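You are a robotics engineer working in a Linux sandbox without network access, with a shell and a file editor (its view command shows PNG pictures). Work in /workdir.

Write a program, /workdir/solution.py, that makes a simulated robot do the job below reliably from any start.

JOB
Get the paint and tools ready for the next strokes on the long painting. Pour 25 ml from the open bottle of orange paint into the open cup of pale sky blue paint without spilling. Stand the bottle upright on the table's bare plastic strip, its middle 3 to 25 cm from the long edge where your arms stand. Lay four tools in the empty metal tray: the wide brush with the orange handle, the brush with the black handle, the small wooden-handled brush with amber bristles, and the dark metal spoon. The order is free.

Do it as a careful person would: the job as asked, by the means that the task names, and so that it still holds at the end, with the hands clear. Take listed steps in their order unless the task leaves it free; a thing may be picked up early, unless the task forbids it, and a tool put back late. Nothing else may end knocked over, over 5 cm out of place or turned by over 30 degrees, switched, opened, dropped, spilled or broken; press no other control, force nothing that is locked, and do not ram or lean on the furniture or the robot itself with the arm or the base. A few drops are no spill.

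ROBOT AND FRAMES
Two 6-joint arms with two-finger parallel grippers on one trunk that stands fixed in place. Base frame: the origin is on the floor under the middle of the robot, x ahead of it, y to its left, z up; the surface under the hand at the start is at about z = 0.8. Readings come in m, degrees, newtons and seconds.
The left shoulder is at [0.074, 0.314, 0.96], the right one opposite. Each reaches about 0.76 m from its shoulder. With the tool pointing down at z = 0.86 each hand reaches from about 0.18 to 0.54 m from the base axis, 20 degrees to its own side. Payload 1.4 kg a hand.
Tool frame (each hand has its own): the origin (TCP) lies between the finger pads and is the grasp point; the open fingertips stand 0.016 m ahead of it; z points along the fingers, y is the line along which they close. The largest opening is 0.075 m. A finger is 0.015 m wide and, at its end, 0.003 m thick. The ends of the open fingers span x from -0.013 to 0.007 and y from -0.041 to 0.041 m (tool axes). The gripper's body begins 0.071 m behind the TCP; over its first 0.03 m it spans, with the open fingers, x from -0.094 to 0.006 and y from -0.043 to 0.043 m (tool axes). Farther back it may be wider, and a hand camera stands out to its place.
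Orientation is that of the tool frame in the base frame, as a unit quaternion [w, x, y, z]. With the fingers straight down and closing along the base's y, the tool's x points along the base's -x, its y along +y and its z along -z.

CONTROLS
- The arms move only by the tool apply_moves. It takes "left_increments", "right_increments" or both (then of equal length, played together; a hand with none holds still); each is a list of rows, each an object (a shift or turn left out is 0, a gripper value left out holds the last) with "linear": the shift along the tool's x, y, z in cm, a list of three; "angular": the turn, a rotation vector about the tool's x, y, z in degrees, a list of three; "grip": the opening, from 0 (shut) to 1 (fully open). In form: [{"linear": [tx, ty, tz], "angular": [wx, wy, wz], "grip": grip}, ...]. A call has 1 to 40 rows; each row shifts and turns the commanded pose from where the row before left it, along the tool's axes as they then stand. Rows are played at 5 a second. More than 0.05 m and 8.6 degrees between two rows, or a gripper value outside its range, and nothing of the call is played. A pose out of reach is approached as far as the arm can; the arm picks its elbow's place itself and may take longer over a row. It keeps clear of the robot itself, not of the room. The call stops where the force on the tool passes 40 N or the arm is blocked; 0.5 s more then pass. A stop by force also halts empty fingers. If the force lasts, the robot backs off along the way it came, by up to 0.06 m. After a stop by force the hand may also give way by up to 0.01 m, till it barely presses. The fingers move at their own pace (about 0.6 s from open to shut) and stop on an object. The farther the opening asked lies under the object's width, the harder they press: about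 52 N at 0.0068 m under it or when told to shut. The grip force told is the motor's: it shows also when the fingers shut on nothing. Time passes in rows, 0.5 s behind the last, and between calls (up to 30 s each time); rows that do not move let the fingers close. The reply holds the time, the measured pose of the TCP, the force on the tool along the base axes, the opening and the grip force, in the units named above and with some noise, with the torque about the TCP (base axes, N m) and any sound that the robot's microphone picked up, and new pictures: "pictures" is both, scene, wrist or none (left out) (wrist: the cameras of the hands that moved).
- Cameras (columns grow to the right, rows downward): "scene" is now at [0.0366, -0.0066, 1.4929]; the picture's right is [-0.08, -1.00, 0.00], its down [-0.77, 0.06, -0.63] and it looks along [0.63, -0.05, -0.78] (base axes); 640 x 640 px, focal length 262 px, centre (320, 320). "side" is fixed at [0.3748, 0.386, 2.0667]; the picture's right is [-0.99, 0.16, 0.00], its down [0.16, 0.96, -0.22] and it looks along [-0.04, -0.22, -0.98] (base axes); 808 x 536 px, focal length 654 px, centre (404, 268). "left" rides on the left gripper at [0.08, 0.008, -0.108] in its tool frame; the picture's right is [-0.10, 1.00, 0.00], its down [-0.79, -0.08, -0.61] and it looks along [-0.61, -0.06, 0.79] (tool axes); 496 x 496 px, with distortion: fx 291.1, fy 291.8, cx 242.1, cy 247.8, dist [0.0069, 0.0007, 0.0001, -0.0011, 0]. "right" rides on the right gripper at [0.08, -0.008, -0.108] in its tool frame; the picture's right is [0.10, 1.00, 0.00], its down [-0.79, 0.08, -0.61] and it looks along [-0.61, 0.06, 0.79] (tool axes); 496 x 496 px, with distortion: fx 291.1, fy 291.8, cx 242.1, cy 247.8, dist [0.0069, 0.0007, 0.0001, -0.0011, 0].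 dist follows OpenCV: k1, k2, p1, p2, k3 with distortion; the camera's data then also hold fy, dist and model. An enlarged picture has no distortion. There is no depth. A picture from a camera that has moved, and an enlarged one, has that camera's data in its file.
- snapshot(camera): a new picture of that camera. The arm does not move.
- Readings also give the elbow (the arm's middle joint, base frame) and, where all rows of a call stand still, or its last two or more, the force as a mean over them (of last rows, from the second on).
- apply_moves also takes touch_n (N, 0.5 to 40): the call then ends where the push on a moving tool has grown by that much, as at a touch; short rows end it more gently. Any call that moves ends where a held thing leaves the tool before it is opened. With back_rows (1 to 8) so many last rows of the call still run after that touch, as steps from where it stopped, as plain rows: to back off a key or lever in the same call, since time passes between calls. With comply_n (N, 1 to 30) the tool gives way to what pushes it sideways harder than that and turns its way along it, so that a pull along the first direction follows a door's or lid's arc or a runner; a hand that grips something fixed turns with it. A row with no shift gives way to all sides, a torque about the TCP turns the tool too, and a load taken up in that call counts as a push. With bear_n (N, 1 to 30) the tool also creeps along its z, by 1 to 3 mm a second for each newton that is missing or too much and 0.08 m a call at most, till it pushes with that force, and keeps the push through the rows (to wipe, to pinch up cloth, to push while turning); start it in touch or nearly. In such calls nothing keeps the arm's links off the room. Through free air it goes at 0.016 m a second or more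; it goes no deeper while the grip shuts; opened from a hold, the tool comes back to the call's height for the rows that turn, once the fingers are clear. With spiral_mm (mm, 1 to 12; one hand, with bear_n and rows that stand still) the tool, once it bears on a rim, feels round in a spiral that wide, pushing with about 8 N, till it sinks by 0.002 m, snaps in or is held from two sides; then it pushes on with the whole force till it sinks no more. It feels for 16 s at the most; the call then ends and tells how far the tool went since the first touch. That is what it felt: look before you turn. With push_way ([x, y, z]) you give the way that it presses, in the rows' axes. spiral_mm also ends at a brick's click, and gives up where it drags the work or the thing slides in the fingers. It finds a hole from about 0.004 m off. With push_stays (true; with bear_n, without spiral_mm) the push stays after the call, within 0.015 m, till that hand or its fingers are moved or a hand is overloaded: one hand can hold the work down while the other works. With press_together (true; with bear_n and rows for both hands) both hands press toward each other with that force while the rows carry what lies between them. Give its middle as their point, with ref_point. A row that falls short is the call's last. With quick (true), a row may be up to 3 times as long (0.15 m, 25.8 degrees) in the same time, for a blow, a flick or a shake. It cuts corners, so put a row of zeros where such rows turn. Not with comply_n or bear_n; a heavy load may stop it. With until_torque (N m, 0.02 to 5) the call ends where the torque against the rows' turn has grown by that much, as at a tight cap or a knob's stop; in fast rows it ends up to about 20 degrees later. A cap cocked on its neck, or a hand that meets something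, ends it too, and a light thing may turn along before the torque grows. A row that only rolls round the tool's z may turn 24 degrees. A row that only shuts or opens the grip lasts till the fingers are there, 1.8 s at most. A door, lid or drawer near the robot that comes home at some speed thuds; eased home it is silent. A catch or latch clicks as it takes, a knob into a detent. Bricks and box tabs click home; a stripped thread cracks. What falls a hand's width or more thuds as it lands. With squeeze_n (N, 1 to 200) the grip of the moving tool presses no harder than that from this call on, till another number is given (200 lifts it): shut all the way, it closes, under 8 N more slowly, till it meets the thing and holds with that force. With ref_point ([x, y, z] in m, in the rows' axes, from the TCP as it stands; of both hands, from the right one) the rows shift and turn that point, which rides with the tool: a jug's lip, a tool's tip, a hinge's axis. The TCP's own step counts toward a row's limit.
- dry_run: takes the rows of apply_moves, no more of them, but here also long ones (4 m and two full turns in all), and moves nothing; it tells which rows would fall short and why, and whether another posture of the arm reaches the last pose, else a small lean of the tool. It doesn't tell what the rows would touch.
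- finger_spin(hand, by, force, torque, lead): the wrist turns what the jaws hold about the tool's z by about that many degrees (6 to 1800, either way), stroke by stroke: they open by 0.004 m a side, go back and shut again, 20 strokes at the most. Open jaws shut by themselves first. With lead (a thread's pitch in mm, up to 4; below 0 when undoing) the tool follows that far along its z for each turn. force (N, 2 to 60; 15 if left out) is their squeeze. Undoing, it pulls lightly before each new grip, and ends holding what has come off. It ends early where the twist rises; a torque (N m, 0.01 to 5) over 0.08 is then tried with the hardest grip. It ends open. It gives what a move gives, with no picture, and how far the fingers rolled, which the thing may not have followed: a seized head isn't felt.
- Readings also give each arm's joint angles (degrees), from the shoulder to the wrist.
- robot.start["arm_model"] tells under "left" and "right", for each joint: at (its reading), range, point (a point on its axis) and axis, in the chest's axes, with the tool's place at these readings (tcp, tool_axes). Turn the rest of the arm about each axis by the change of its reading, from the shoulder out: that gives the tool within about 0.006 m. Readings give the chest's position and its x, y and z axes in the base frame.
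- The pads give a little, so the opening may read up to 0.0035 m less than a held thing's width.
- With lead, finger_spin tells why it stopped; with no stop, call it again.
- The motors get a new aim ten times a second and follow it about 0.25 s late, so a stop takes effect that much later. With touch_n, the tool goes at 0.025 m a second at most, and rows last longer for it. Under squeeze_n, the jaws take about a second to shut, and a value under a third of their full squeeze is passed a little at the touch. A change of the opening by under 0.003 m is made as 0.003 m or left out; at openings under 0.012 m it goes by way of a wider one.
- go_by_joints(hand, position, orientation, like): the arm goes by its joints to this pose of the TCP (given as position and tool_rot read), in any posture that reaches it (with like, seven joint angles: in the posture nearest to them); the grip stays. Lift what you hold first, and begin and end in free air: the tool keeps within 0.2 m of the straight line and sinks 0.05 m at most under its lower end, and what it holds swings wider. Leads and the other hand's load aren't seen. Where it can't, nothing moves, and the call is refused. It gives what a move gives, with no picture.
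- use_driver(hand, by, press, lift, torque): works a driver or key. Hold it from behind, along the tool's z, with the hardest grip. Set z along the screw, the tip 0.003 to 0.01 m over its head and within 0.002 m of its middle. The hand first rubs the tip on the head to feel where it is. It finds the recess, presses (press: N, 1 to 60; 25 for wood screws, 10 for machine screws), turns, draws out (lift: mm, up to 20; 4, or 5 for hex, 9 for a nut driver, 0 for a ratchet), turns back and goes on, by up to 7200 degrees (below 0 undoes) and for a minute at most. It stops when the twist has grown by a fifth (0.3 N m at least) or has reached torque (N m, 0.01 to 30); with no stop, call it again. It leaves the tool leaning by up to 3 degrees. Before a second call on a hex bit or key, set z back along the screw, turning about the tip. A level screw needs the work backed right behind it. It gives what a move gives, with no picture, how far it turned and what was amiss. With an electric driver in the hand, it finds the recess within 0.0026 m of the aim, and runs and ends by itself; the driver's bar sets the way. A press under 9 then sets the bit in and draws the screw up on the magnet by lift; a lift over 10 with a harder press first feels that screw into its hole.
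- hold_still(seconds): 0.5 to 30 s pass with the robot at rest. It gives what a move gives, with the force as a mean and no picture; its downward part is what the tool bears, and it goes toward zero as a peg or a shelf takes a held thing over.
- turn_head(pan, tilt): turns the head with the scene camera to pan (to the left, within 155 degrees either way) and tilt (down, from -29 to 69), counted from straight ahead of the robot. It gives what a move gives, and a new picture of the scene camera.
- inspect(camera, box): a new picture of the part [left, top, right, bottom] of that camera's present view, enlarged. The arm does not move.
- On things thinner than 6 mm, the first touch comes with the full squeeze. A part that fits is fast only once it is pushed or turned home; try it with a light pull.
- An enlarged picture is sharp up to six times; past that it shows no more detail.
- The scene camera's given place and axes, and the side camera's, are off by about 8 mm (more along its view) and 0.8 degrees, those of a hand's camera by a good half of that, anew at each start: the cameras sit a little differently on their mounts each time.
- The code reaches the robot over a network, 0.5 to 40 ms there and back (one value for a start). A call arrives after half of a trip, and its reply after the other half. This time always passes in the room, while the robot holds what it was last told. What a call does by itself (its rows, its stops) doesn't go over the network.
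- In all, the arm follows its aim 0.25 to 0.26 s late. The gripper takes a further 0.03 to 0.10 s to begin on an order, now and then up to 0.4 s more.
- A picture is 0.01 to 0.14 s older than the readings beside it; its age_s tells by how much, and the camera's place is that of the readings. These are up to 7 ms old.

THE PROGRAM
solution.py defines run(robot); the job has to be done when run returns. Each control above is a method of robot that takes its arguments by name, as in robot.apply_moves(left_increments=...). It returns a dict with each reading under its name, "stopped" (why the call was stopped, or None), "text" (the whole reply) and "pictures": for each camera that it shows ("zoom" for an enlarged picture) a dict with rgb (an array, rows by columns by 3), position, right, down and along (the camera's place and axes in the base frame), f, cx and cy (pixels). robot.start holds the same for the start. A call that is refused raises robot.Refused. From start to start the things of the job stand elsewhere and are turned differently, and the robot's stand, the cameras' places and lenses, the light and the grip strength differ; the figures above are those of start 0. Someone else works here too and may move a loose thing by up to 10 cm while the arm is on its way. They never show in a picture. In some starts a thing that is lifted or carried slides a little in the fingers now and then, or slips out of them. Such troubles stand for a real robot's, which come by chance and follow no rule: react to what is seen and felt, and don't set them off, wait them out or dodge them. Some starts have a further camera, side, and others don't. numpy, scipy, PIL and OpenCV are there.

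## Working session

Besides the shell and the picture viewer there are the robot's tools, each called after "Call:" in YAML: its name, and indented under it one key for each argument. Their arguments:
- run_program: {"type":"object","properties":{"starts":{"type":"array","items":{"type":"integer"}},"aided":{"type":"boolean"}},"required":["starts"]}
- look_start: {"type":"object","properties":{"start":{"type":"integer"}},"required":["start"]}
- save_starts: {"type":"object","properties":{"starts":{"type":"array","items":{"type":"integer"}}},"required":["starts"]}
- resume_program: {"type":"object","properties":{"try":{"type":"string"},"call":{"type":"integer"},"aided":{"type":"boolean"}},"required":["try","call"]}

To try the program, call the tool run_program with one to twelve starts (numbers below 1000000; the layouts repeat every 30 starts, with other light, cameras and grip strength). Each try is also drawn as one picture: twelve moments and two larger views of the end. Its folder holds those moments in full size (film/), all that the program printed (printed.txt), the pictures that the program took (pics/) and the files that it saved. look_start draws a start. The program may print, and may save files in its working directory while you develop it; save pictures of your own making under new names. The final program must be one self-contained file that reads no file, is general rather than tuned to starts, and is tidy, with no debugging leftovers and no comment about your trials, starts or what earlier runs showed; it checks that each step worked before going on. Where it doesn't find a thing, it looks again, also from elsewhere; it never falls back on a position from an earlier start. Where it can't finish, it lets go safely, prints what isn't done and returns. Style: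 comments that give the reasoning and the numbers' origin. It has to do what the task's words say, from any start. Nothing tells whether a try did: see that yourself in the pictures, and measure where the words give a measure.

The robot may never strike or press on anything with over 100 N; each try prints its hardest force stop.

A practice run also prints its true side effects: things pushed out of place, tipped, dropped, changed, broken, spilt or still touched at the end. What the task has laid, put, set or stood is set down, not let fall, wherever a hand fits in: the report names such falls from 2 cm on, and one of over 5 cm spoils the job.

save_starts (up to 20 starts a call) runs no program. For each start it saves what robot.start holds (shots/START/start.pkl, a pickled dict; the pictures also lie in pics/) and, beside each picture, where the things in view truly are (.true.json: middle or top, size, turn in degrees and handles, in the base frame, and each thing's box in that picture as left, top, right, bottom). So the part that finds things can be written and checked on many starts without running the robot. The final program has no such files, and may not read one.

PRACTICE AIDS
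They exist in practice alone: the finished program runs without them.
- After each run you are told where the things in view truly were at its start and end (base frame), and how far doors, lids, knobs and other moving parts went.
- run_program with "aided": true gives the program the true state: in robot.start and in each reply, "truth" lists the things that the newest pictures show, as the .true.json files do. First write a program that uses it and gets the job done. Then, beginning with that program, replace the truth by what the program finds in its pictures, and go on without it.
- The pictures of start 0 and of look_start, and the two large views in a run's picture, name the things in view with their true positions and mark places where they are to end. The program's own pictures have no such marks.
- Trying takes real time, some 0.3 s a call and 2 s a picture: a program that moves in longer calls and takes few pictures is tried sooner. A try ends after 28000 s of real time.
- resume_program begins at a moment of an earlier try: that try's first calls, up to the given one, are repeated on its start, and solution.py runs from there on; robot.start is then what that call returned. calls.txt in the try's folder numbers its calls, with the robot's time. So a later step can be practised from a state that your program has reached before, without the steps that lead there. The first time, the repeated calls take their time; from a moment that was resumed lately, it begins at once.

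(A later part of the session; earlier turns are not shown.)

```bash
cd /workdir; cat > tab.py <<'E'
import pickle,json,glob,os,numpy as np
names=['orange squeeze bottle','sky blue paint cup','wide orange brush','black mop brush','small amber brush','old spoon','metal drip tray','orange nozzle cap','sky blue cup lid','bare front strip']
T={}
for s in sorted(int(x) for x in os.listdir('shots')):
    d=pickle.load(open(f'shots/{s}/start.pkl','rb'))
    th={}
    for f in glob.glob(f'shots/{s}/pics/*.true.json'):
        for t in json.load(open(f))['things']: th[t['name']]=t
    T[s]=(d,th)
if __name__=='__main__':
  for n in names:
    print(n)
    for s,(d,th) in T.items():
        t=th.get(n)
        print('  ',s,None if t is None else (t.get('centre',t.get('top')),t['size'],t['yaw'],t.get('tilt')))
  for s,(d,th) in T.items():
    print(s,list(d['pictures']),d['left_position'],d['right_position'],d['head pan, tilt'],d['chest position'],d['pictures']['scene']['f'],[n for n in th if n not in names])
E
python3 tab.py
```

```text
orange squeeze bottle
   0 ([0.539, 0.444, 0.879], [0.06, 0.06, 0.158], 92.0, 0)
   1 ([0.45, 0.386, 0.879], [0.06, 0.06, 0.158], -46.0, 0)
   2 ([0.534, 0.381, 0.879], [0.06, 0.06, 0.158], 37.0, 0)
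   3 ([0.525, 0.261, 0.879], [0.06, 0.06, 0.158], 120.0, 0)
   4 ([0.456, 0.234, 0.879], [0.06, 0.06, 0.158], -157.0, 0)
   5 ([0.485, 0.421, 0.879], [0.06, 0.06, 0.158], -39.0, 0)
   6 ([0.514, 0.345, 0.879], [0.06, 0.06, 0.158], -155.0, 0)
   7 ([0.503, 0.414, 0.879], [0.06, 0.06, 0.158], 155.0, 0)
   8 ([0.415, 0.385, 0.879], [0.06, 0.06, 0.158], 165.0, 0)
   9 ([0.486, 0.438, 0.879], [0.06, 0.06, 0.158], 3.0, 0)
   10 ([0.535, 0.343, 0.879], [0.06, 0.06, 0.158], 76.0, 0)
   11 ([0.374, 0.452, 0.879], [0.06, 0.06, 0.158], 95.0, 0)
   12 ([0.376, 0.402, 0.879], [0.06, 0.06, 0.158], 66.0, 0)
   13 ([0.479, 0.34, 0.879], [0.06, 0.06, 0.158], -155.0, 0)
   14 ([0.505, 0.387, 0.879], [0.06, 0.06, 0.158], 9.0, 0)
   15 ([0.489, 0.402, 0.879], [0.06, 0.06, 0.158], -21.0, 0)
   16 ([0.443, 0.424, 0.879], [0.06, 0.06, 0.158], 55.0, 0)
   17 ([0.38, 0.447, 0.879], [0.06, 0.06, 0.158], 108.0, 0)
   18 ([0.425, 0.273, 0.879], [0.06, 0.06, 0.158], 87.0, 0)
   19 ([0.37, 0.399, 0.879], [0.06, 0.06, 0.158], 11.0, 0)
   20 ([0.384, 0.457, 0.879], [0.06, 0.06, 0.158], -10.0, 0)
   21 ([0.523, 0.407, 0.879], [0.06, 0.06, 0.158], -26.0, 0)
   22 ([0.481, 0.45, 0.879], [0.06, 0.06, 0.158], -71.0, 0)
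   23 ([0.459, 0.306, 0.879], [0.06, 0.06, 0.158], -34.0, 0)
   24 ([0.451, 0.384, 0.879], [0.06, 0.06, 0.158], 176.0, 0)
   25 ([0.506, 0.261, 0.879], [0.06, 0.06, 0.158], -163.0, 0)
   26 ([0.439, 0.365, 0.879], [0.06, 0.06, 0.158], -74.0, 0)
   27 ([0.467, 0.433, 0.879], [0.06, 0.06, 0.158], 131.0, 0)
   28 ([0.411, 0.366, 0.879], [0.06, 0.06, 0.158], 146.0, 0)
   29 ([0.461, 0.418, 0.879], [0.06, 0.06, 0.158], 42.0, 0)
   30 ([0.539, 0.444, 0.879], [0.06, 0.06, 0.158], 92.0, 0)
   31 ([0.45, 0.386, 0.879], [0.06, 0.06, 0.158], -46.0, 0)
   32 ([0.534, 0.381, 0.879], [0.06, 0.06, 0.158], 37.0, 0)
   33 ([0.525, 0.261, 0.879], [0.06, 0.06, 0.158], 120.0, 0)
   34 ([0.456, 0.234, 0.879], [0.06, 0.06, 0.158], -157.0, 0)
   35 ([0.485, 0.421, 0.879], [0.06, 0.06, 0.158], -39.0, 0)
   36 ([0.514, 0.345, 0.879], [0.06, 0.06, 0.158], -155.0, 0)
   37 ([0.503, 0.414, 0.879], [0.06, 0.06, 0.158], 155.0, 0)
   38 ([0.415, 0.385, 0.879], [0.06, 0.06, 0.158], 165.0, 0)
   39 ([0.486, 0.438, 0.879], [0.06, 0.06, 0.158], 3.0, 0)
sky blue paint cup
   0 ([0.52, 0.21, 0.847], [0.079, 0.079, 0.094], -90.0, 0)
   1 ([0.52, 0.26, 0.847], [0.079, 0.079, 0.094], -90.0, 0)
   2 ([0.52, 0.26, 0.847], [0.079, 0.079, 0.094], -90.0, 0)
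   3 ([0.52, 0.16, 0.847], [0.079, 0.079, 0.094], -90.0, 0)
   4 ([0.557, 0.179, 0.847], [0.079, 0.079, 0.094], -84.0, 0)
   5 ([0.52, 0.26, 0.847], [0.079, 0.079, 0.094], -90.0, 0)
   6 ([0.48, 0.243, 0.847], [0.079, 0.079, 0.094], 83.0, 0)
   7 ([0.53, 0.211, 0.847], [0.079, 0.079, 0.094], -123.0, 0)
   8 ([0.482, 0.217, 0.847], [0.079, 0.079, 0.094], 94.0, 0)
   9 ([0.454, 0.211, 0.847], [0.079, 0.079, 0.094], 47.0, 0)
   10 ([0.514, 0.222, 0.847], [0.079, 0.079, 0.094], 21.0, 0)
   11 ([0.47, 0.26, 0.847], [0.079, 0.079, 0.094], -90.0, 0)
   12 ([0.47, 0.26, 0.847], [0.079, 0.079, 0.094], -90.0, 0)
   13 ([0.52, 0.21, 0.847], [0.079, 0.079, 0.094], -90.0, 0)
   14 ([0.52, 0.21, 0.847], [0.079, 0.079, 0.094], -90.0, 0)
   15 ([0.461, 0.264, 0.847], [0.079, 0.079, 0.094], -11.0, 0)
   16 ([0.52, 0.26, 0.847], [0.079, 0.079, 0.094], -90.0, 0)
   17 ([0.488, 0.333, 0.847], [0.079, 0.079, 0.094], 21.0, 0)
   18 ([0.594, 0.293, 0.847], [0.079, 0.079, 0.094], 91.0, 0)
   19 ([0.449, 0.304, 0.847], [0.079, 0.079, 0.094], 180.0, 0)
   20 ([0.52, 0.26, 0.847], [0.079, 0.079, 0.094], -90.0, 0)
   21 ([0.527, 0.295, 0.847], [0.079, 0.079, 0.094], 152.0, 0)
   22 ([0.513, 0.33, 0.847], [0.079, 0.079, 0.094], -1.0, 0)
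   23 ([0.47, 0.21, 0.847], [0.079, 0.079, 0.094], -90.0, 0)
   24 ([0.52, 0.16, 0.847], [0.079, 0.079, 0.094], -90.0, 0)
   25 ([0.471, 0.156, 0.847], [0.079, 0.079, 0.094], -2.0, 0)
   26 ([0.479, 0.168, 0.847], [0.079, 0.079, 0.094], -2.0, 0)
   27 ([0.583, 0.278, 0.847], [0.079, 0.079, 0.094], -2.0, 0)
   28 ([0.52, 0.16, 0.847], [0.079, 0.079, 0.094], -90.0, 0)
   29 ([0.47, 0.26, 0.847], [0.079, 0.079, 0.094], -90.0, 0)
   30 ([0.52, 0.21, 0.847], [0.079, 0.079, 0.094], -90.0, 0)
   31 ([0.52, 0.26, 0.847], [0.079, 0.079, 0.094], -90.0, 0)
   32 ([0.52, 0.26, 0.847], [0.079, 0.079, 0.094], -90.0, 0)
   33 ([0.52, 0.16, 0.847], [0.079, 0.079, 0.094], -90.0, 0)
   34 ([0.557, 0.179, 0.847], [0.079, 0.079, 0.094], -84.0, 0)
   35 ([0.52, 0.26, 0.847], [0.079, 0.079, 0.094], -90.0, 0)
   36 ([0.48, 0.243, 0.847], [0.079, 0.079, 0.094], 83.0, 0)
   37 ([0.53, 0.211, 0.847], [0.079, 0.079, 0.094], -123.0, 0)
   38 ([0.482, 0.217, 0.847], [0.079, 0.079, 0.094], 94.0, 0)
   39 ([0.454, 0.211, 0.847], [0.079, 0.079, 0.094], 47.0, 0)
wide orange brush
   0 ([0.417, 0.127, 0.809], [0.236, 0.05, 0.018], 177.0, 2)
   1 ([0.421, 0.165, 0.809], [0.236, 0.05, 0.018], 0.0, 2)
   2 ([0.421, 0.165, 0.809], [0.236, 0.05, 0.018], 0.0, 2)
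   3 ([0.421, 0.065, 0.809], [0.236, 0.05, 0.018], 0.0, 2)
   4 ([0.471, 0.065, 0.809], [0.236, 0.05, 0.018], 0.0, 2)
   5 ([0.421, 0.165, 0.809], [0.236, 0.05, 0.018], 0.0, 2)
   6 ([0.42, 0.072, 0.809], [0.236, 0.05, 0.018], -11.0, 2)
   7 ([0.392, 0.111, 0.809], [0.236, 0.05, 0.018], 178.0, 2)
   8 ([0.421, 0.115, 0.809], [0.236, 0.05, 0.018], 0.0, 2)
   9 ([0.371, 0.115, 0.809], [0.236, 0.05, 0.018], 0.0, 2)
   10 ([0.471, 0.115, 0.809], [0.236, 0.05, 0.018], 0.0, 2)
   11 ([0.371, 0.165, 0.809], [0.236, 0.05, 0.018], 0.0, 2)
   12 ([0.371, 0.165, 0.809], [0.236, 0.05, 0.018], 0.0, 2)
   13 ([0.429, 0.103, 0.809], [0.236, 0.05, 0.018], 175.0, 2)
   14 ([0.461, 0.132, 0.809], [0.236, 0.05, 0.018], -180.0, 2)
   15 ([0.421, 0.165, 0.809], [0.236, 0.05, 0.018], 0.0, 2)
   16 ([0.421, 0.165, 0.809], [0.236, 0.05, 0.018], 0.0, 2)
   17 ([0.421, 0.165, 0.809], [0.236, 0.05, 0.018], 0.0, 2)
   18 ([0.449, 0.049, 0.809], [0.236, 0.05, 0.018], 4.0, 2)
   19 ([0.371, 0.115, 0.809], [0.236, 0.05, 0.018], 0.0, 2)
   20 ([0.421, 0.165, 0.809], [0.236, 0.05, 0.018], 0.0, 2)
   21 ([0.421, 0.165, 0.809], [0.236, 0.05, 0.018], 0.0, 2)
   22 ([0.421, 0.165, 0.809], [0.236, 0.05, 0.018], 0.0, 2)
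   23 ([0.371, 0.115, 0.809], [0.236, 0.05, 0.018], 0.0, 2)
   24 ([0.421, 0.065, 0.809], [0.236, 0.05, 0.018], 0.0, 2)
   25 ([0.421, 0.065, 0.809], [0.236, 0.05, 0.018], 0.0, 2)
   26 ([0.358, 0.081, 0.809], [0.236, 0.05, 0.018], 179.0, 2)
   27 ([0.436, 0.176, 0.809], [0.236, 0.05, 0.018], -171.0, 2)
   28 ([0.421, 0.065, 0.809], [0.236, 0.05, 0.018], 0.0, 2)
   29 ([0.333, 0.172, 0.809], [0.236, 0.05, 0.018], -176.0, 2)
   30 ([0.417, 0.127, 0.809], [0.236, 0.05, 0.018], 177.0, 2)
   31 ([0.421, 0.165, 0.809], [0.236, 0.05, 0.018], 0.0, 2)
   32 ([0.421, 0.165, 0.809], [0.236, 0.05, 0.018], 0.0, 2)
   33 ([0.421, 0.065, 0.809], [0.236, 0.05, 0.018], 0.0, 2)
   34 ([0.471, 0.065, 0.809], [0.236, 0.05, 0.018], 0.0, 2)
   35 ([0.421, 0.165, 0.809], [0.236, 0.05, 0.018], 0.0, 2)
   36 ([0.42, 0.072, 0.809], [0.236, 0.05, 0.018], -11.0, 2)
   37 ([0.392, 0.111, 0.809], [0.236, 0.05, 0.018], 178.0, 2)
   38 ([0.421, 0.115, 0.809], [0.236, 0.05, 0.018], 0.0, 2)
   39 ([0.371, 0.115, 0.809], [0.236, 0.05, 0.018], 0.0, 2)
black mop brush
   0 ([0.421, 0.036, 0.81], [0.21, 0.038, 0.021], 0.0, 4)
   1 ([0.421, 0.086, 0.81], [0.21, 0.038, 0.021], 0.0, 4)
   2 ([0.421, 0.086, 0.81], [0.21, 0.038, 0.021], 0.0, 4)
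   3 ([0.372, 0.006, 0.81], [0.21, 0.038, 0.021], -2.0, 4)
   4 ([0.471, -0.014, 0.81], [0.21, 0.038, 0.021], 0.0, 4)
   5 ([0.421, 0.086, 0.81], [0.21, 0.038, 0.021], 0.0, 4)
   6 ([0.421, -0.014, 0.81], [0.21, 0.038, 0.021], 0.0, 4)
   7 ([0.421, 0.036, 0.81], [0.21, 0.038, 0.021], 0.0, 4)
   8 ([0.421, 0.036, 0.81], [0.21, 0.038, 0.021], 0.0, 4)
   9 ([0.351, 0.035, 0.81], [0.21, 0.038, 0.021], 173.0, 4)
   10 ([0.471, 0.036, 0.81], [0.21, 0.038, 0.021], 0.0, 4)
   11 ([0.354, 0.083, 0.81], [0.21, 0.038, 0.021], 3.0, 4)
   12 ([0.371, 0.086, 0.81], [0.21, 0.038, 0.021], 0.0, 4)
   13 ([0.395, 0.024, 0.81], [0.21, 0.038, 0.021], -178.0, 4)
   14 ([0.421, 0.036, 0.81], [0.21, 0.038, 0.021], 0.0, 4)
   15 ([0.448, 0.096, 0.81], [0.21, 0.038, 0.021], 6.0, 4)
   16 ([0.421, 0.086, 0.81], [0.21, 0.038, 0.021], 0.0, 4)
   17 ([0.364, 0.094, 0.81], [0.21, 0.038, 0.021], 172.0, 4)
   18 ([0.443, -0.034, 0.81], [0.21, 0.038, 0.021], -180.0, 4)
   19 ([0.342, 0.051, 0.81], [0.21, 0.038, 0.021], 179.0, 4)
   20 ([0.346, 0.098, 0.81], [0.21, 0.038, 0.021], -176.0, 4)
   21 ([0.421, 0.086, 0.81], [0.21, 0.038, 0.021], 0.0, 4)
   22 ([0.421, 0.086, 0.81], [0.21, 0.038, 0.021], 0.0, 4)
   23 ([0.314, 0.023, 0.81], [0.21, 0.038, 0.021], 179.0, 4)
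   24 ([0.421, -0.014, 0.81], [0.21, 0.038, 0.021], 0.0, 4)
   25 ([0.41, 0.002, 0.81], [0.21, 0.038, 0.021], -1.0, 4)
   26 ([0.371, -0.014, 0.81], [0.21, 0.038, 0.021], 0.0, 4)
   27 ([0.471, 0.086, 0.81], [0.21, 0.038, 0.021], 0.0, 4)
   28 ([0.448, -0.021, 0.81], [0.21, 0.038, 0.021], 1.0, 4)
   29 ([0.371, 0.086, 0.81], [0.21, 0.038, 0.021], 0.0, 4)
   30 ([0.421, 0.036, 0.81], [0.21, 0.038, 0.021], 0.0, 4)
   31 ([0.421, 0.086, 0.81], [0.21, 0.038, 0.021], 0.0, 4)
   32 ([0.421, 0.086, 0.81], [0.21, 0.038, 0.021], 0.0, 4)
   33 ([0.372, 0.006, 0.81], [0.21, 0.038, 0.021], -2.0, 4)
   34 ([0.471, -0.014, 0.81], [0.21, 0.038, 0.021], 0.0, 4)
   35 ([0.421, 0.086, 0.81], [0.21, 0.038, 0.021], 0.0, 4)
   36 ([0.421, -0.014, 0.81], [0.21, 0.038, 0.021], 0.0, 4)
   37 ([0.421, 0.036, 0.81], [0.21, 0.038, 0.021], 0.0, 4)
   38 ([0.421, 0.036, 0.81], [0.21, 0.038, 0.021], 0.0, 4)
   39 ([0.351, 0.035, 0.81], [0.21, 0.038, 0.021], 173.0, 4)
small amber brush
   0 ([0.428, -0.35, 0.804], [0.164, 0.028, 0.008], -25.0, 1)
   1 ([0.377, -0.305, 0.804], [0.164, 0.028, 0.008], -168.0, 1)
   2 ([0.387, -0.347, 0.804], [0.164, 0.028, 0.008], 90.0, 1)
   3 ([0.478, -0.437, 0.804], [0.164, 0.028, 0.008], 92.0, 1)
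   4 ([0.491, -0.389, 0.804], [0.164, 0.028, 0.008], -37.0, 1)
   5 ([0.455, -0.274, 0.804], [0.164, 0.028, 0.008], 30.0, 1)
   6 ([0.356, -0.345, 0.804], [0.164, 0.028, 0.008], -158.0, 1)
   7 ([0.455, -0.39, 0.804], [0.164, 0.028, 0.008], 35.0, 1)
   8 ([0.5, -0.385, 0.804], [0.164, 0.028, 0.008], -119.0, 1)
   9 ([0.347, -0.314, 0.804], [0.164, 0.028, 0.008], -153.0, 1)
   10 ([0.416, -0.377, 0.804], [0.164, 0.028, 0.008], 151.0, 1)
   11 ([0.431, -0.34, 0.804], [0.164, 0.028, 0.008], 74.0, 1)
   12 ([0.272, -0.286, 0.804], [0.164, 0.028, 0.008], -129.0, 1)
   13 ([0.461, -0.363, 0.804], [0.164, 0.028, 0.008], 26.0, 1)
   14 ([0.439, -0.307, 0.804], [0.164, 0.028, 0.008], 180.0, 1)
   15 ([0.403, -0.266, 0.804], [0.164, 0.028, 0.008], -151.0, 1)
   16 ([0.363, -0.25, 0.804], [0.164, 0.028, 0.008], -17.0, 1)
   17 ([0.478, -0.354, 0.804], [0.164, 0.028, 0.008], -29.0, 1)
   18 ([0.523, -0.384, 0.804], [0.164, 0.028, 0.008], 158.0, 1)
   19 ([0.384, -0.393, 0.804], [0.164, 0.028, 0.008], -85.0, 1)
   20 ([0.488, -0.355, 0.804], [0.164, 0.028, 0.008], -47.0, 1)
   21 ([0.441, -0.312, 0.804], [0.164, 0.028, 0.008], -141.0, 1)
   22 ([0.439, -0.376, 0.804], [0.164, 0.028, 0.008], 127.0, 1)
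   23 ([0.38, -0.306, 0.804], [0.164, 0.028, 0.008], -31.0, 1)
   24 ([0.417, -0.356, 0.804], [0.164, 0.028, 0.008], 178.0, 1)
   25 ([0.489, -0.437, 0.804], [0.164, 0.028, 0.008], -45.0, 1)
   26 ([0.371, -0.37, 0.804], [0.164, 0.028, 0.008], 166.0, 1)
   27 ([0.417, -0.306, 0.804], [0.164, 0.028, 0.008], -128.0, 1)
   28 ([0.431, -0.417, 0.804], [0.164, 0.028, 0.008], -160.0, 1)
   29 ([0.362, -0.309, 0.804], [0.164, 0.028, 0.008], 145.0, 1)
   30 ([0.428, -0.35, 0.804], [0.164, 0.028, 0.008], -25.0, 1)
   31 ([0.377, -0.305, 0.804], [0.164, 0.028, 0.008], -168.0, 1)
   32 ([0.387, -0.347, 0.804], [0.164, 0.028, 0.008], 90.0, 1)
   33 ([0.478, -0.437, 0.804], [0.164, 0.028, 0.008], 92.0, 1)
   34 ([0.491, -0.389, 0.804], [0.164, 0.028, 0.008], -37.0, 1)
   35 ([0.455, -0.274, 0.804], [0.164, 0.028, 0.008], 30.0, 1)
   36 ([0.356, -0.345, 0.804], [0.164, 0.028, 0.008], -158.0, 1)
   37 ([0.455, -0.39, 0.804], [0.164, 0.028, 0.008], 35.0, 1)
   38 ([0.5, -0.385, 0.804], [0.164, 0.028, 0.008], -119.0, 1)
   39 ([0.347, -0.314, 0.804], [0.164, 0.028, 0.008], -153.0, 1)
old spoon
   0 ([0.343, 0.254, 0.803], [0.155, 0.039, 0.011], -130.0, 4)
   1 ([0.355, 0.287, 0.803], [0.155, 0.039, 0.011], 8.0, 4)
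   2 ([0.379, 0.305, 0.803], [0.155, 0.039, 0.011], -116.0, 4)
   3 ([0.305, 0.185, 0.803], [0.155, 0.039, 0.011], 84.0, 4)
   4 ([0.349, 0.239, 0.803], [0.155, 0.039, 0.011], 77.0, 4)
   5 ([0.374, 0.371, 0.803], [0.155, 0.039, 0.011], 74.0, 4)
   6 ([0.339, 0.211, 0.803], [0.155, 0.039, 0.011], -101.0, 4)
   7 ([0.355, 0.249, 0.803], [0.155, 0.039, 0.011], 54.0, 4)
   8 ([0.36, 0.241, 0.803], [0.155, 0.039, 0.011], -114.0, 4)
   9 ([0.3, 0.274, 0.803], [0.155, 0.039, 0.011], -176.0, 4)
   10 ([0.412, 0.315, 0.803], [0.155, 0.039, 0.011], 104.0, 4)
   11 ([0.306, 0.361, 0.803], [0.155, 0.039, 0.011], 16.0, 4)
   12 ([0.261, 0.3, 0.803], [0.155, 0.039, 0.011], 89.0, 4)
   13 ([0.347, 0.289, 0.803], [0.155, 0.039, 0.011], 72.0, 4)
   14 ([0.338, 0.252, 0.803], [0.155, 0.039, 0.011], 139.0, 4)
   15 ([0.331, 0.315, 0.803], [0.155, 0.039, 0.011], 125.0, 4)
   16 ([0.332, 0.231, 0.803], [0.155, 0.039, 0.011], 6.0, 4)
   17 ([0.341, 0.255, 0.803], [0.155, 0.039, 0.011], 20.0, 4)
   18 ([0.407, 0.163, 0.803], [0.155, 0.039, 0.011], 9.0, 4)
   19 ([0.336, 0.2, 0.803], [0.155, 0.039, 0.011], -173.0, 4)
   20 ([0.336, 0.295, 0.803], [0.155, 0.039, 0.011], -21.0, 4)
   21 ([0.343, 0.307, 0.803], [0.155, 0.039, 0.011], -162.0, 4)
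   22 ([0.38, 0.289, 0.803], [0.155, 0.039, 0.011], -128.0, 4)
   23 ([0.312, 0.368, 0.803], [0.155, 0.039, 0.011], 73.0, 4)
   24 ([0.334, 0.191, 0.803], [0.155, 0.039, 0.011], -43.0, 4)
   25 ([0.333, 0.237, 0.803], [0.155, 0.039, 0.011], -27.0, 4)
   26 ([0.359, 0.263, 0.803], [0.155, 0.039, 0.011], 94.0, 4)
   27 ([0.429, 0.285, 0.803], [0.155, 0.039, 0.011], 16.0, 4)
   28 ([0.362, 0.213, 0.803], [0.155, 0.039, 0.011], -36.0, 4)
   29 ([0.316, 0.28, 0.803], [0.155, 0.039, 0.011], -159.0, 4)
   30 ([0.343, 0.254, 0.803], [0.155, 0.039, 0.011], -130.0, 4)
   31 ([0.355, 0.287, 0.803], [0.155, 0.039, 0.011], 8.0, 4)
   32 ([0.379, 0.305, 0.803], [0.155, 0.039, 0.011], -116.0, 4)
   33 ([0.305, 0.185, 0.803], [0.155, 0.039, 0.011], 84.0, 4)
   34 ([0.349, 0.239, 0.803], [0.155, 0.039, 0.011], 77.0, 4)
   35 ([0.374, 0.371, 0.803], [0.155, 0.039, 0.011], 74.0, 4)
   36 ([0.339, 0.211, 0.803], [0.155, 0.039, 0.011], -101.0, 4)
   37 ([0.355, 0.249, 0.803], [0.155, 0.039, 0.011], 54.0, 4)
   38 ([0.36, 0.241, 0.803], [0.155, 0.039, 0.011], -114.0, 4)
   39 ([0.3, 0.274, 0.803], [0.155, 0.039, 0.011], -176.0, 4)
metal drip tray
   0 ([0.425, -0.13, 0.811], [0.305, 0.215, 0.022], 0.0, 0)
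   1 ([0.409, -0.057, 0.811], [0.305, 0.215, 0.022], -179.0, 0)
   2 ([0.425, -0.08, 0.811], [0.305, 0.215, 0.022], 0.0, 0)
   3 ([0.419, -0.167, 0.811], [0.305, 0.215, 0.022], 176.0, 0)
< truncated lines 252-298 >
....5, 0.826], [0.041, 0.041, 0.053], -90.0, 0)
   10 ([0.45, 0.5, 0.826], [0.041, 0.041, 0.053], -90.0, 0)
   11 ([0.35, 0.55, 0.826], [0.041, 0.041, 0.053], -90.0, 0)
   12 ([0.35, 0.55, 0.826], [0.041, 0.041, 0.053], -90.0, 0)
   13 ([0.4, 0.5, 0.826], [0.041, 0.041, 0.053], -90.0, 0)
   14 ([0.4, 0.5, 0.826], [0.041, 0.041, 0.053], -90.0, 0)
   15 ([0.4, 0.55, 0.826], [0.041, 0.041, 0.053], -90.0, 0)
   16 ([0.4, 0.55, 0.826], [0.041, 0.041, 0.053], -90.0, 0)
   17 ([0.4, 0.55, 0.826], [0.041, 0.041, 0.053], -90.0, 0)
   18 ([0.45, 0.45, 0.826], [0.041, 0.041, 0.053], -90.0, 0)
   19 ([0.35, 0.5, 0.826], [0.041, 0.041, 0.053], -90.0, 0)
   20 ([0.4, 0.55, 0.826], [0.041, 0.041, 0.053], -90.0, 0)
   21 ([0.4, 0.55, 0.826], [0.041, 0.041, 0.053], -90.0, 0)
   22 ([0.4, 0.55, 0.826], [0.041, 0.041, 0.053], -90.0, 0)
   23 ([0.35, 0.5, 0.826], [0.041, 0.041, 0.053], -90.0, 0)
   24 ([0.4, 0.45, 0.826], [0.041, 0.041, 0.053], -90.0, 0)
   25 ([0.4, 0.45, 0.826], [0.041, 0.041, 0.053], -90.0, 0)
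   26 ([0.35, 0.45, 0.826], [0.041, 0.041, 0.053], -90.0, 0)
   27 ([0.45, 0.55, 0.826], [0.041, 0.041, 0.053], -90.0, 0)
   28 ([0.4, 0.45, 0.826], [0.041, 0.041, 0.053], -90.0, 0)
   29 ([0.35, 0.55, 0.826], [0.041, 0.041, 0.053], -90.0, 0)
   30 ([0.4, 0.5, 0.826], [0.041, 0.041, 0.053], -90.0, 0)
   31 ([0.4, 0.55, 0.826], [0.041, 0.041, 0.053], -90.0, 0)
   32 ([0.4, 0.55, 0.826], [0.041, 0.041, 0.053], -90.0, 0)
   33 ([0.4, 0.45, 0.826], [0.041, 0.041, 0.053], -90.0, 0)
   34 ([0.45, 0.45, 0.826], [0.041, 0.041, 0.053], -90.0, 0)
   35 ([0.4, 0.55, 0.826], [0.041, 0.041, 0.053], -90.0, 0)
   36 ([0.4, 0.45, 0.826], [0.041, 0.041, 0.053], -90.0, 0)
   37 ([0.4, 0.5, 0.826], [0.041, 0.041, 0.053], -90.0, 0)
   38 ([0.4, 0.5, 0.826], [0.041, 0.041, 0.053], -90.0, 0)
   39 ([0.35, 0.5, 0.826], [0.041, 0.041, 0.053], -90.0, 0)
sky blue cup lid
   0 ([0.48, 0.6, 0.803], [0.086, 0.086, 0.007], -90.0, 0)
   1 ([0.48, 0.65, 0.803], [0.086, 0.086, 0.007], -90.0, 0)
   2 ([0.48, 0.65, 0.803], [0.086, 0.086, 0.007], -90.0, 0)
   3 ([0.48, 0.55, 0.803], [0.086, 0.086, 0.007], -90.0, 0)
   4 ([0.53, 0.55, 0.803], [0.086, 0.086, 0.007], -90.0, 0)
   5 ([0.48, 0.65, 0.803], [0.086, 0.086, 0.007], -90.0, 0)
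   6 ([0.48, 0.55, 0.803], [0.086, 0.086, 0.007], -90.0, 0)
   7 ([0.48, 0.6, 0.803], [0.086, 0.086, 0.007], -90.0, 0)
   8 ([0.48, 0.6, 0.803], [0.086, 0.086, 0.007], -90.0, 0)
   9 ([0.43, 0.6, 0.803], [0.086, 0.086, 0.007], -90.0, 0)
   10 ([0.53, 0.6, 0.803], [0.086, 0.086, 0.007], -90.0, 0)
   11 ([0.43, 0.65, 0.803], [0.086, 0.086, 0.007], -90.0, 0)
   12 ([0.43, 0.65, 0.803], [0.086, 0.086, 0.007], -90.0, 0)
   13 ([0.48, 0.6, 0.803], [0.086, 0.086, 0.007], -90.0, 0)
   14 ([0.48, 0.6, 0.803], [0.086, 0.086, 0.007], -90.0, 0)
   15 ([0.48, 0.65, 0.803], [0.086, 0.086, 0.007], -90.0, 0)
   16 ([0.48, 0.65, 0.803], [0.086, 0.086, 0.007], -90.0, 0)
   17 ([0.48, 0.65, 0.803], [0.086, 0.086, 0.007], -90.0, 0)
   18 ([0.53, 0.55, 0.803], [0.086, 0.086, 0.007], -90.0, 0)
   19 ([0.43, 0.6, 0.803], [0.086, 0.086, 0.007], -90.0, 0)
   20 ([0.48, 0.65, 0.803], [0.086, 0.086, 0.007], -90.0, 0)
   21 ([0.48, 0.65, 0.803], [0.086, 0.086, 0.007], -90.0, 0)
   22 ([0.48, 0.65, 0.803], [0.086, 0.086, 0.007], -90.0, 0)
   23 ([0.43, 0.6, 0.803], [0.086, 0.086, 0.007], -90.0, 0)
   24 ([0.48, 0.55, 0.803], [0.086, 0.086, 0.007], -90.0, 0)
   25 ([0.48, 0.55, 0.803], [0.086, 0.086, 0.007], -90.0, 0)
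   26 ([0.43, 0.55, 0.803], [0.086, 0.086, 0.007], -90.0, 0)
   27 ([0.53, 0.65, 0.803], [0.086, 0.086, 0.007], -90.0, 0)
   28 ([0.48, 0.55, 0.803], [0.086, 0.086, 0.007], -90.0, 0)
   29 ([0.43, 0.65, 0.803], [0.086, 0.086, 0.007], -90.0, 0)
   30 ([0.48, 0.6, 0.803], [0.086, 0.086, 0.007], -90.0, 0)
   31 ([0.48, 0.65, 0.803], [0.086, 0.086, 0.007], -90.0, 0)
   32 ([0.48, 0.65, 0.803], [0.086, 0.086, 0.007], -90.0, 0)
   33 ([0.48, 0.55, 0.803], [0.086, 0.086, 0.007], -90.0, 0)
   34 ([0.53, 0.55, 0.803], [0.086, 0.086, 0.007], -90.0, 0)
   35 ([0.48, 0.65, 0.803], [0.086, 0.086, 0.007], -90.0, 0)
   36 ([0.48, 0.55, 0.803], [0.086, 0.086, 0.007], -90.0, 0)
   37 ([0.48, 0.6, 0.803], [0.086, 0.086, 0.007], -90.0, 0)
   38 ([0.48, 0.6, 0.803], [0.086, 0.086, 0.007], -90.0, 0)
   39 ([0.43, 0.6, 0.803], [0.086, 0.086, 0.007], -90.0, 0)
bare front strip
   0 ([0.41, 0.081, 0.8], [1.16, 0.25], -90.0, None)
   1 ([0.41, 0.131, 0.8], [1.16, 0.25], -90.0, None)
   2 ([0.41, 0.131, 0.8], [1.16, 0.25], -90.0, None)
   3 ([0.41, 0.031, 0.8], [1.16, 0.25], -90.0, None)
   4 ([0.46, 0.031, 0.8], [1.16, 0.25], -90.0, None)
   5 ([0.41, 0.131, 0.8], [1.16, 0.25], -90.0, None)
   6 ([0.41, 0.031, 0.8], [1.16, 0.25], -90.0, None)
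   7 ([0.41, 0.081, 0.8], [1.16, 0.25], -90.0, None)
   8 ([0.41, 0.081, 0.8], [1.16, 0.25], -90.0, None)
   9 ([0.36, 0.081, 0.8], [1.16, 0.25], -90.0, None)
   10 ([0.46, 0.081, 0.8], [1.16, 0.25], -90.0, None)
   11 ([0.36, 0.131, 0.8], [1.16, 0.25], -90.0, None)
   12 ([0.36, 0.131, 0.8], [1.16, 0.25], -90.0, None)
   13 ([0.41, 0.081, 0.8], [1.16, 0.25], -90.0, None)
   14 ([0.41, 0.081, 0.8], [1.16, 0.25], -90.0, None)
   15 ([0.41, 0.131, 0.8], [1.16, 0.25], -90.0, None)
   16 ([0.41, 0.131, 0.8], [1.16, 0.25], -90.0, None)
   17 ([0.41, 0.131, 0.8], [1.16, 0.25], -90.0, None)
   18 ([0.46, 0.031, 0.8], [1.16, 0.25], -90.0, None)
   19 ([0.36, 0.081, 0.8], [1.16, 0.25], -90.0, None)
   20 ([0.41, 0.131, 0.8], [1.16, 0.25], -90.0, None)
   21 ([0.41, 0.131, 0.8], [1.16, 0.25], -90.0, None)
   22 ([0.41, 0.131, 0.8], [1.16, 0.25], -90.0, None)
   23 ([0.36, 0.081, 0.8], [1.16, 0.25], -90.0, None)
   24 ([0.41, 0.031, 0.8], [1.16, 0.25], -90.0, None)
   25 ([0.41, 0.031, 0.8], [1.16, 0.25], -90.0, None)
   26 ([0.36, 0.031, 0.8], [1.16, 0.25], -90.0, None)
   27 ([0.46, 0.131, 0.8], [1.16, 0.25], -90.0, None)
   28 ([0.41, 0.031, 0.8], [1.16, 0.25], -90.0, None)
   29 ([0.36, 0.131, 0.8], [1.16, 0.25], -90.0, None)
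   30 ([0.41, 0.081, 0.8], [1.16, 0.25], -90.0, None)
   31 ([0.41, 0.131, 0.8], [1.16, 0.25], -90.0, None)
   32 ([0.41, 0.131, 0.8], [1.16, 0.25], -90.0, None)
   33 ([0.41, 0.031, 0.8], [1.16, 0.25], -90.0, None)
   34 ([0.46, 0.031, 0.8], [1.16, 0.25], -90.0, None)
   35 ([0.41, 0.131, 0.8], [1.16, 0.25], -90.0, None)
   36 ([0.41, 0.031, 0.8], [1.16, 0.25], -90.0, None)
   37 ([0.41, 0.081, 0.8], [1.16, 0.25], -90.0, None)
   38 ([0.41, 0.081, 0.8], [1.16, 0.25], -90.0, None)
   39 ([0.36, 0.081, 0.8], [1.16, 0.25], -90.0, None)
0 ['scene', 'right', 'left', 'side'] [0.2792, 0.5759, 0.8872] [0.3981, -0.2999, 0.8846] [-4.6, 50.8] [-0.0003, -0.0001, 0.96] 261.7 ['orange nozzle tip', 'canvas riser', 'aqua cup lid', 'aqua paint cup', 'viridian cup lid', 'viridian paint cup']
1 ['scene', 'right', 'left', 'side'] [0.2561, 0.593, 0.8872] [0.3967, -0.3026, 0.8843] [0.3, 62.9] [0.0001, 0.0001, 0.96] 307.4 ['orange nozzle tip', 'canvas riser', 'aqua cup lid', 'aqua paint cup']
2 ['scene', 'right', 'left', 'side'] [0.261, 0.5885, 0.8911] [0.3975, -0.3029, 0.8845] [-0.9, 58.0] [0.0, 0.0, 0.9601] 253.2 ['orange nozzle tip', 'canvas riser', 'aqua cup lid', 'aqua paint cup']
3 ['scene', 'right', 'left', 'side'] [0.3982, 0.3022, 0.8854] [0.3992, -0.3008, 0.8851] [4.4, 59.3] [-0.0, 0.0, 0.9599] 246.9 ['canvas riser', 'viridian cup lid', 'viridian paint cup', 'aqua cup lid', 'aqua paint cup']
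4 ['scene', 'right', 'left', 'side'] [0.3076, 0.3005, 0.8846] [0.3976, -0.2978, 0.8842] [-10.1, 56.3] [0.0002, 0.0001, 0.96] 252.8 ['canvas riser']
5 ['scene', 'right', 'left', 'side'] [0.2543, 0.5994, 0.8906] [0.3948, -0.3025, 0.8844] [1.3, 52.9] [-0.0001, 0.0, 0.9599] 261.9 ['orange nozzle tip', 'canvas riser', 'aqua cup lid', 'aqua paint cup']
6 ['scene', 'right', 'left', 'side'] [0.3077, 0.3004, 0.885] [0.3995, -0.301, 0.8851] [1.8, 62.9] [-0.0, 0.0001, 0.9602] 243.4 ['orange nozzle tip', 'canvas riser']
7 ['scene', 'right', 'left', 'side'] [0.293, 0.5672, 0.8877] [0.3986, -0.3023, 0.8844] [-3.0, 53.1] [0.0, -0.0, 0.9601] 253.6 ['orange nozzle tip', 'canvas riser', 'aqua cup lid', 'aqua paint cup', 'viridian cup lid', 'viridian paint cup']
8 ['scene', 'right', 'left', 'side'] [0.2872, 0.5691, 0.8917] [0.3938, -0.2975, 0.8844] [0.2, 59.1] [0.0, -0.0001, 0.9599] 321.3 ['canvas riser', 'aqua cup lid', 'aqua paint cup', 'viridian cup lid', 'viridian paint cup']
9 ['scene', 'right', 'left', 'side'] [0.2735, 0.5845, 0.8903] [0.3979, -0.3025, 0.8844] [-0.6, 68.8] [-0.0002, -0.0, 0.96] 304.7 ['canvas riser', 'aqua cup lid', 'aqua paint cup', 'viridian cup lid', 'viridian paint cup', 'mint paint bottle']
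10 ['scene', 'right', 'left', 'side'] [0.2919, 0.5696, 0.8883] [0.3968, -0.3008, 0.8841] [-4.0, 57.4] [-0.0001, -0.0001, 0.96] 255.5 ['orange nozzle tip', 'canvas riser', 'aqua cup lid', 'aqua paint cup']
11 ['scene', 'right', 'left', 'side'] [0.2449, 0.6057, 0.8903] [0.3981, -0.2991, 0.8842] [5.2, 61.2] [-0.0001, 0.0, 0.9599] 253.7 ['orange nozzle tip', 'canvas riser', 'aqua cup lid', 'aqua paint cup', 'spray trigger', 'viridian cup lid']
12 ['scene', 'right', 'left', 'side'] [0.3982, 0.2974, 0.8851] [0.3971, -0.3029, 0.8844] [2.7, 55.8] [0.0001, 0.0, 0.96] 275.5 ['canvas riser', 'viridian cup lid', 'viridian paint cup', 'spray trigger', 'spray bottle']
13 ['scene', 'right', 'left', 'side'] [0.2913, 0.5687, 0.8869] [0.3976, -0.2975, 0.8845] [-5.9, 52.4] [-0.0001, -0.0002, 0.9601] 290.1 ['orange nozzle tip', 'canvas riser', 'aqua cup lid', 'aqua paint cup', 'viridian cup lid', 'viridian paint cup']
14 ['scene', 'right', 'left', 'side'] [0.2836, 0.5715, 0.8856] [0.3947, -0.2967, 0.8842] [-3.1, 61.4] [-0.0, -0.0001, 0.9599] 260.8 ['canvas riser', 'aqua cup lid', 'aqua paint cup', 'viridian cup lid', 'viridian paint cup']
15 ['scene', 'right', 'left', 'side'] [0.2519, 0.594, 0.8918] [0.3981, -0.297, 0.8846] [0.2, 61.6] [-0.0001, 0.0001, 0.9601] 278.0 ['orange nozzle tip', 'canvas riser', 'aqua cup lid', 'aqua paint cup']
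16 ['scene', 'right', 'left', 'side'] [0.2565, 0.5955, 0.8902] [0.395, -0.2992, 0.8845] [4.5, 65.7] [-0.0001, 0.0, 0.9599] 280.1 ['orange nozzle tip', 'canvas riser', 'aqua cup lid', 'aqua paint cup']
17 ['scene', 'right', 'left', 'side'] [0.2555, 0.5919, 0.8876] [0.3988, -0.2979, 0.8838] [3.2, 57.4] [0.0002, 0.0001, 0.9599] 303.2 ['orange nozzle tip', 'canvas riser', 'aqua cup lid', 'aqua paint cup']
18 ['scene', 'right', 'left', 'side'] [0.3159, 0.5474, 0.8864] [0.3963, -0.3027, 0.8843] [-9.8, 55.1] [0.0001, -0.0, 0.96] 330.3 ['canvas riser', 'aqua cup lid', 'aqua paint cup']
19 ['scene', 'right', 'left', 'side'] [0.2761, 0.5787, 0.8877] [0.3961, -0.3028, 0.8842] [0.7, 58.0] [0.0001, -0.0001, 0.9599] 267.2 ['canvas riser', 'aqua cup lid', 'aqua paint cup', 'viridian cup lid', 'viridian paint cup', 'mint paint bottle']
20 ['scene', 'right', 'left', 'side'] [0.2563, 0.5919, 0.8894] [0.3983, -0.3027, 0.8847] [3.6, 52.7] [-0.0002, 0.0001, 0.96] 317.0 ['orange nozzle tip', 'canvas riser', 'aqua cup lid', 'aqua paint cup']
21 ['scene', 'right', 'left', 'side'] [0.2555, 0.5922, 0.8886] [0.3971, -0.3027, 0.8841] [-1.8, 52.5] [0.0001, 0.0001, 0.9599] 285.9 ['orange nozzle tip', 'canvas riser', 'aqua cup lid', 'aqua paint cup']
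22 ['scene', 'right', 'left', 'side'] [0.259, 0.5955, 0.8905] [0.3983, -0.2988, 0.8844] [1.1, 51.5] [0.0, 0.0002, 0.9599] 261.6 ['orange nozzle tip', 'canvas riser', 'aqua cup lid', 'aqua paint cup']
23 ['scene', 'right', 'left', 'side'] [0.3069, 0.3023, 0.885] [0.3972, -0.3008, 0.8843] [-3.5, 55.3] [-0.0, 0.0, 0.9598] 291.3 ['canvas riser', 'spray trigger', 'viridian cup lid', 'viridian paint cup', 'spray bottle']
24 ['scene', 'right', 'left', 'side'] [0.3085, 0.5552, 0.8867] [0.3966, -0.3028, 0.8848] [1.6, 57.9] [-0.0, -0.0001, 0.9602] 317.5 ['canvas riser', 'aqua cup lid', 'aqua paint cup', 'viridian cup lid', 'viridian paint cup', 'mint paint bottle']
25 ['scene', 'right', 'left', 'side'] [0.3083, 0.3008, 0.8859] [0.3981, -0.3002, 0.8846] [2.2, 51.7] [-0.0, 0.0001, 0.9599] 314.6 ['orange nozzle tip', 'canvas riser', 'viridian cup lid', 'aqua cup lid']
26 ['scene', 'right', 'left', 'side'] [0.3052, 0.5575, 0.8878] [0.3975, -0.2996, 0.8844] [0.9, 55.0] [-0.0, -0.0001, 0.96] 311.7 ['orange nozzle tip', 'canvas riser', 'aqua cup lid', 'aqua paint cup', 'viridian cup lid', 'viridian paint cup']
27 ['scene', 'right', 'left', 'side'] [0.2641, 0.5938, 0.892] [0.3973, -0.2987, 0.8848] [4.3, 58.9] [0.0001, -0.0001, 0.9603] 243.2 ['orange nozzle tip', 'canvas riser']
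28 ['scene', 'right', 'left', 'side'] [0.3128, 0.5498, 0.8818] [0.3979, -0.3031, 0.8844] [3.8, 55.6] [0.0, 0.0, 0.96] 247.1 ['canvas riser', 'aqua cup lid', 'aqua paint cup', 'viridian cup lid', 'viridian paint cup', 'mint paint bottle']
29 ['scene', 'right', 'left', 'side'] [0.2485, 0.5996, 0.8889] [0.3973, -0.3027, 0.8844] [1.4, 60.4] [-0.0002, 0.0002, 0.9599] 319.4 ['orange nozzle tip', 'canvas riser', 'aqua cup lid', 'aqua paint cup', 'spray trigger', 'viridian cup lid']
30 ['scene', 'right', 'left', 'side'] [0.2778, 0.577, 0.8878] [0.3976, -0.2975, 0.8843] [-2.2, 65.0] [0.0, -0.0, 0.9601] 294.3 ['canvas riser', 'aqua cup lid', 'aqua paint cup', 'viridian cup lid', 'viridian paint cup']
31 ['scene', 'right', 'left', 'side'] [0.2562, 0.5931, 0.8871] [0.3969, -0.2987, 0.8842] [0.0, 56.2] [-0.0, -0.0001, 0.96] 244.9 ['orange nozzle tip', 'canvas riser', 'aqua cup lid', 'aqua paint cup']
32 ['scene', 'right', 'left', 'side'] [0.2605, 0.589, 0.8909] [0.3976, -0.3028, 0.8848] [0.7, 64.6] [-0.0001, 0.0001, 0.9599] 279.9 ['orange nozzle tip', 'canvas riser', 'aqua cup lid', 'aqua paint cup']
33 ['scene', 'right', 'left', 'side'] [0.398, 0.2973, 0.8857] [0.3987, -0.3004, 0.885] [4.1, 61.9] [0.0, 0.0001, 0.9599] 246.3 ['canvas riser', 'viridian cup lid', 'viridian paint cup', 'aqua cup lid', 'aqua paint cup']
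34 ['scene', 'right', 'left', 'side'] [0.3079, 0.3025, 0.8846] [0.3976, -0.3026, 0.8845] [-11.9, 60.2] [-0.0, 0.0002, 0.9601] 255.4 ['canvas riser']
35 ['scene', 'right', 'left', 'side'] [0.2543, 0.5964, 0.8899] [0.3956, -0.3024, 0.8846] [2.0, 58.7] [0.0, 0.0, 0.96] 276.1 ['orange nozzle tip', 'canvas riser', 'aqua cup lid', 'aqua paint cup']
36 ['scene', 'right', 'left', 'side'] [0.3074, 0.3008, 0.8846] [0.3994, -0.3017, 0.8842] [1.1, 60.6] [0.0001, -0.0001, 0.96] 251.4 ['orange nozzle tip', 'canvas riser']
37 ['scene', 'right', 'left', 'side'] [0.2932, 0.5702, 0.8911] [0.3989, -0.3006, 0.8845] [-1.9, 60.4] [0.0001, 0.0001, 0.9601] 332.7 ['orange nozzle tip', 'canvas riser', 'aqua cup lid', 'aqua paint cup', 'viridian cup lid', 'viridian paint cup']
38 ['scene', 'right', 'left', 'side'] [0.2907, 0.5707, 0.8943] [0.3944, -0.3007, 0.8847] [-1.4, 53.2] [0.0001, -0.0001, 0.9601] 273.1 ['canvas riser', 'aqua cup lid', 'aqua paint cup', 'viridian cup lid', 'viridian paint cup']
39 ['scene', 'right', 'left', 'side'] [0.274, 0.5865, 0.891] [0.3978, -0.2991, 0.8843] [-1.5, 61.2] [0.0, 0.0001, 0.9601] 330.0 ['canvas riser', 'aqua cup lid', 'aqua paint cup', 'viridian cup lid', 'viridian paint cup', 'mint paint bottle']
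```

```bash
cd /workdir; python3 -c "
from tab import *
import cv2
for s in range(30):
    t=T[s][1]['metal drip tray']; print(s,t['centre'][:2],t['yaw'],end=' | ')
ims=[T[s][0]['pictures']['scene']['rgb'] for s in [1,3,4,9,12,18]]
im=np.vstack([np.hstack(ims[:3]),np.hstack(ims[3:])])
cv2.imwrite('m1.png',im[...,::-1])
"
```

```text
0 [0.425, -0.13] 0.0 | 1 [0.409, -0.057] -179.0 | 2 [0.425, -0.08] 0.0 | 3 [0.419, -0.167] 176.0 | 4 [0.475, -0.18] 0.0 | 5 [0.416, -0.069] -4.0 | 6 [0.425, -0.18] 0.0 | 7 [0.386, -0.167] -1.0 | 8 [0.409, -0.148] 165.0 | 9 [0.375, -0.13] 0.0 | 10 [0.475, -0.13] 0.0 | 11 [0.375, -0.08] 0.0 | 12 [0.375, -0.08] 0.0 | 13 [0.425, -0.13] 0.0 | 14 [0.428, -0.15] 180.0 | 15 [0.385, -0.076] 174.0 | 16 [0.425, -0.08] 0.0 | 17 [0.433, -0.121] 84.0 | 18 [0.475, -0.18] 0.0 | 19 [0.345, -0.116] 175.0 | 20 [0.424, -0.098] -88.0 | 21 [0.407, -0.085] -177.0 | 22 [0.425, -0.08] 0.0 | 23 [0.375, -0.13] 0.0 | 24 [0.425, -0.18] 0.0 | 25 [0.425, -0.18] 0.0 | 26 [0.375, -0.18] 0.0 | 27 [0.475, -0.08] 0.0 | 28 [0.425, -0.18] 0.0 | 29 [0.375, -0.08] 0.0 | 
```

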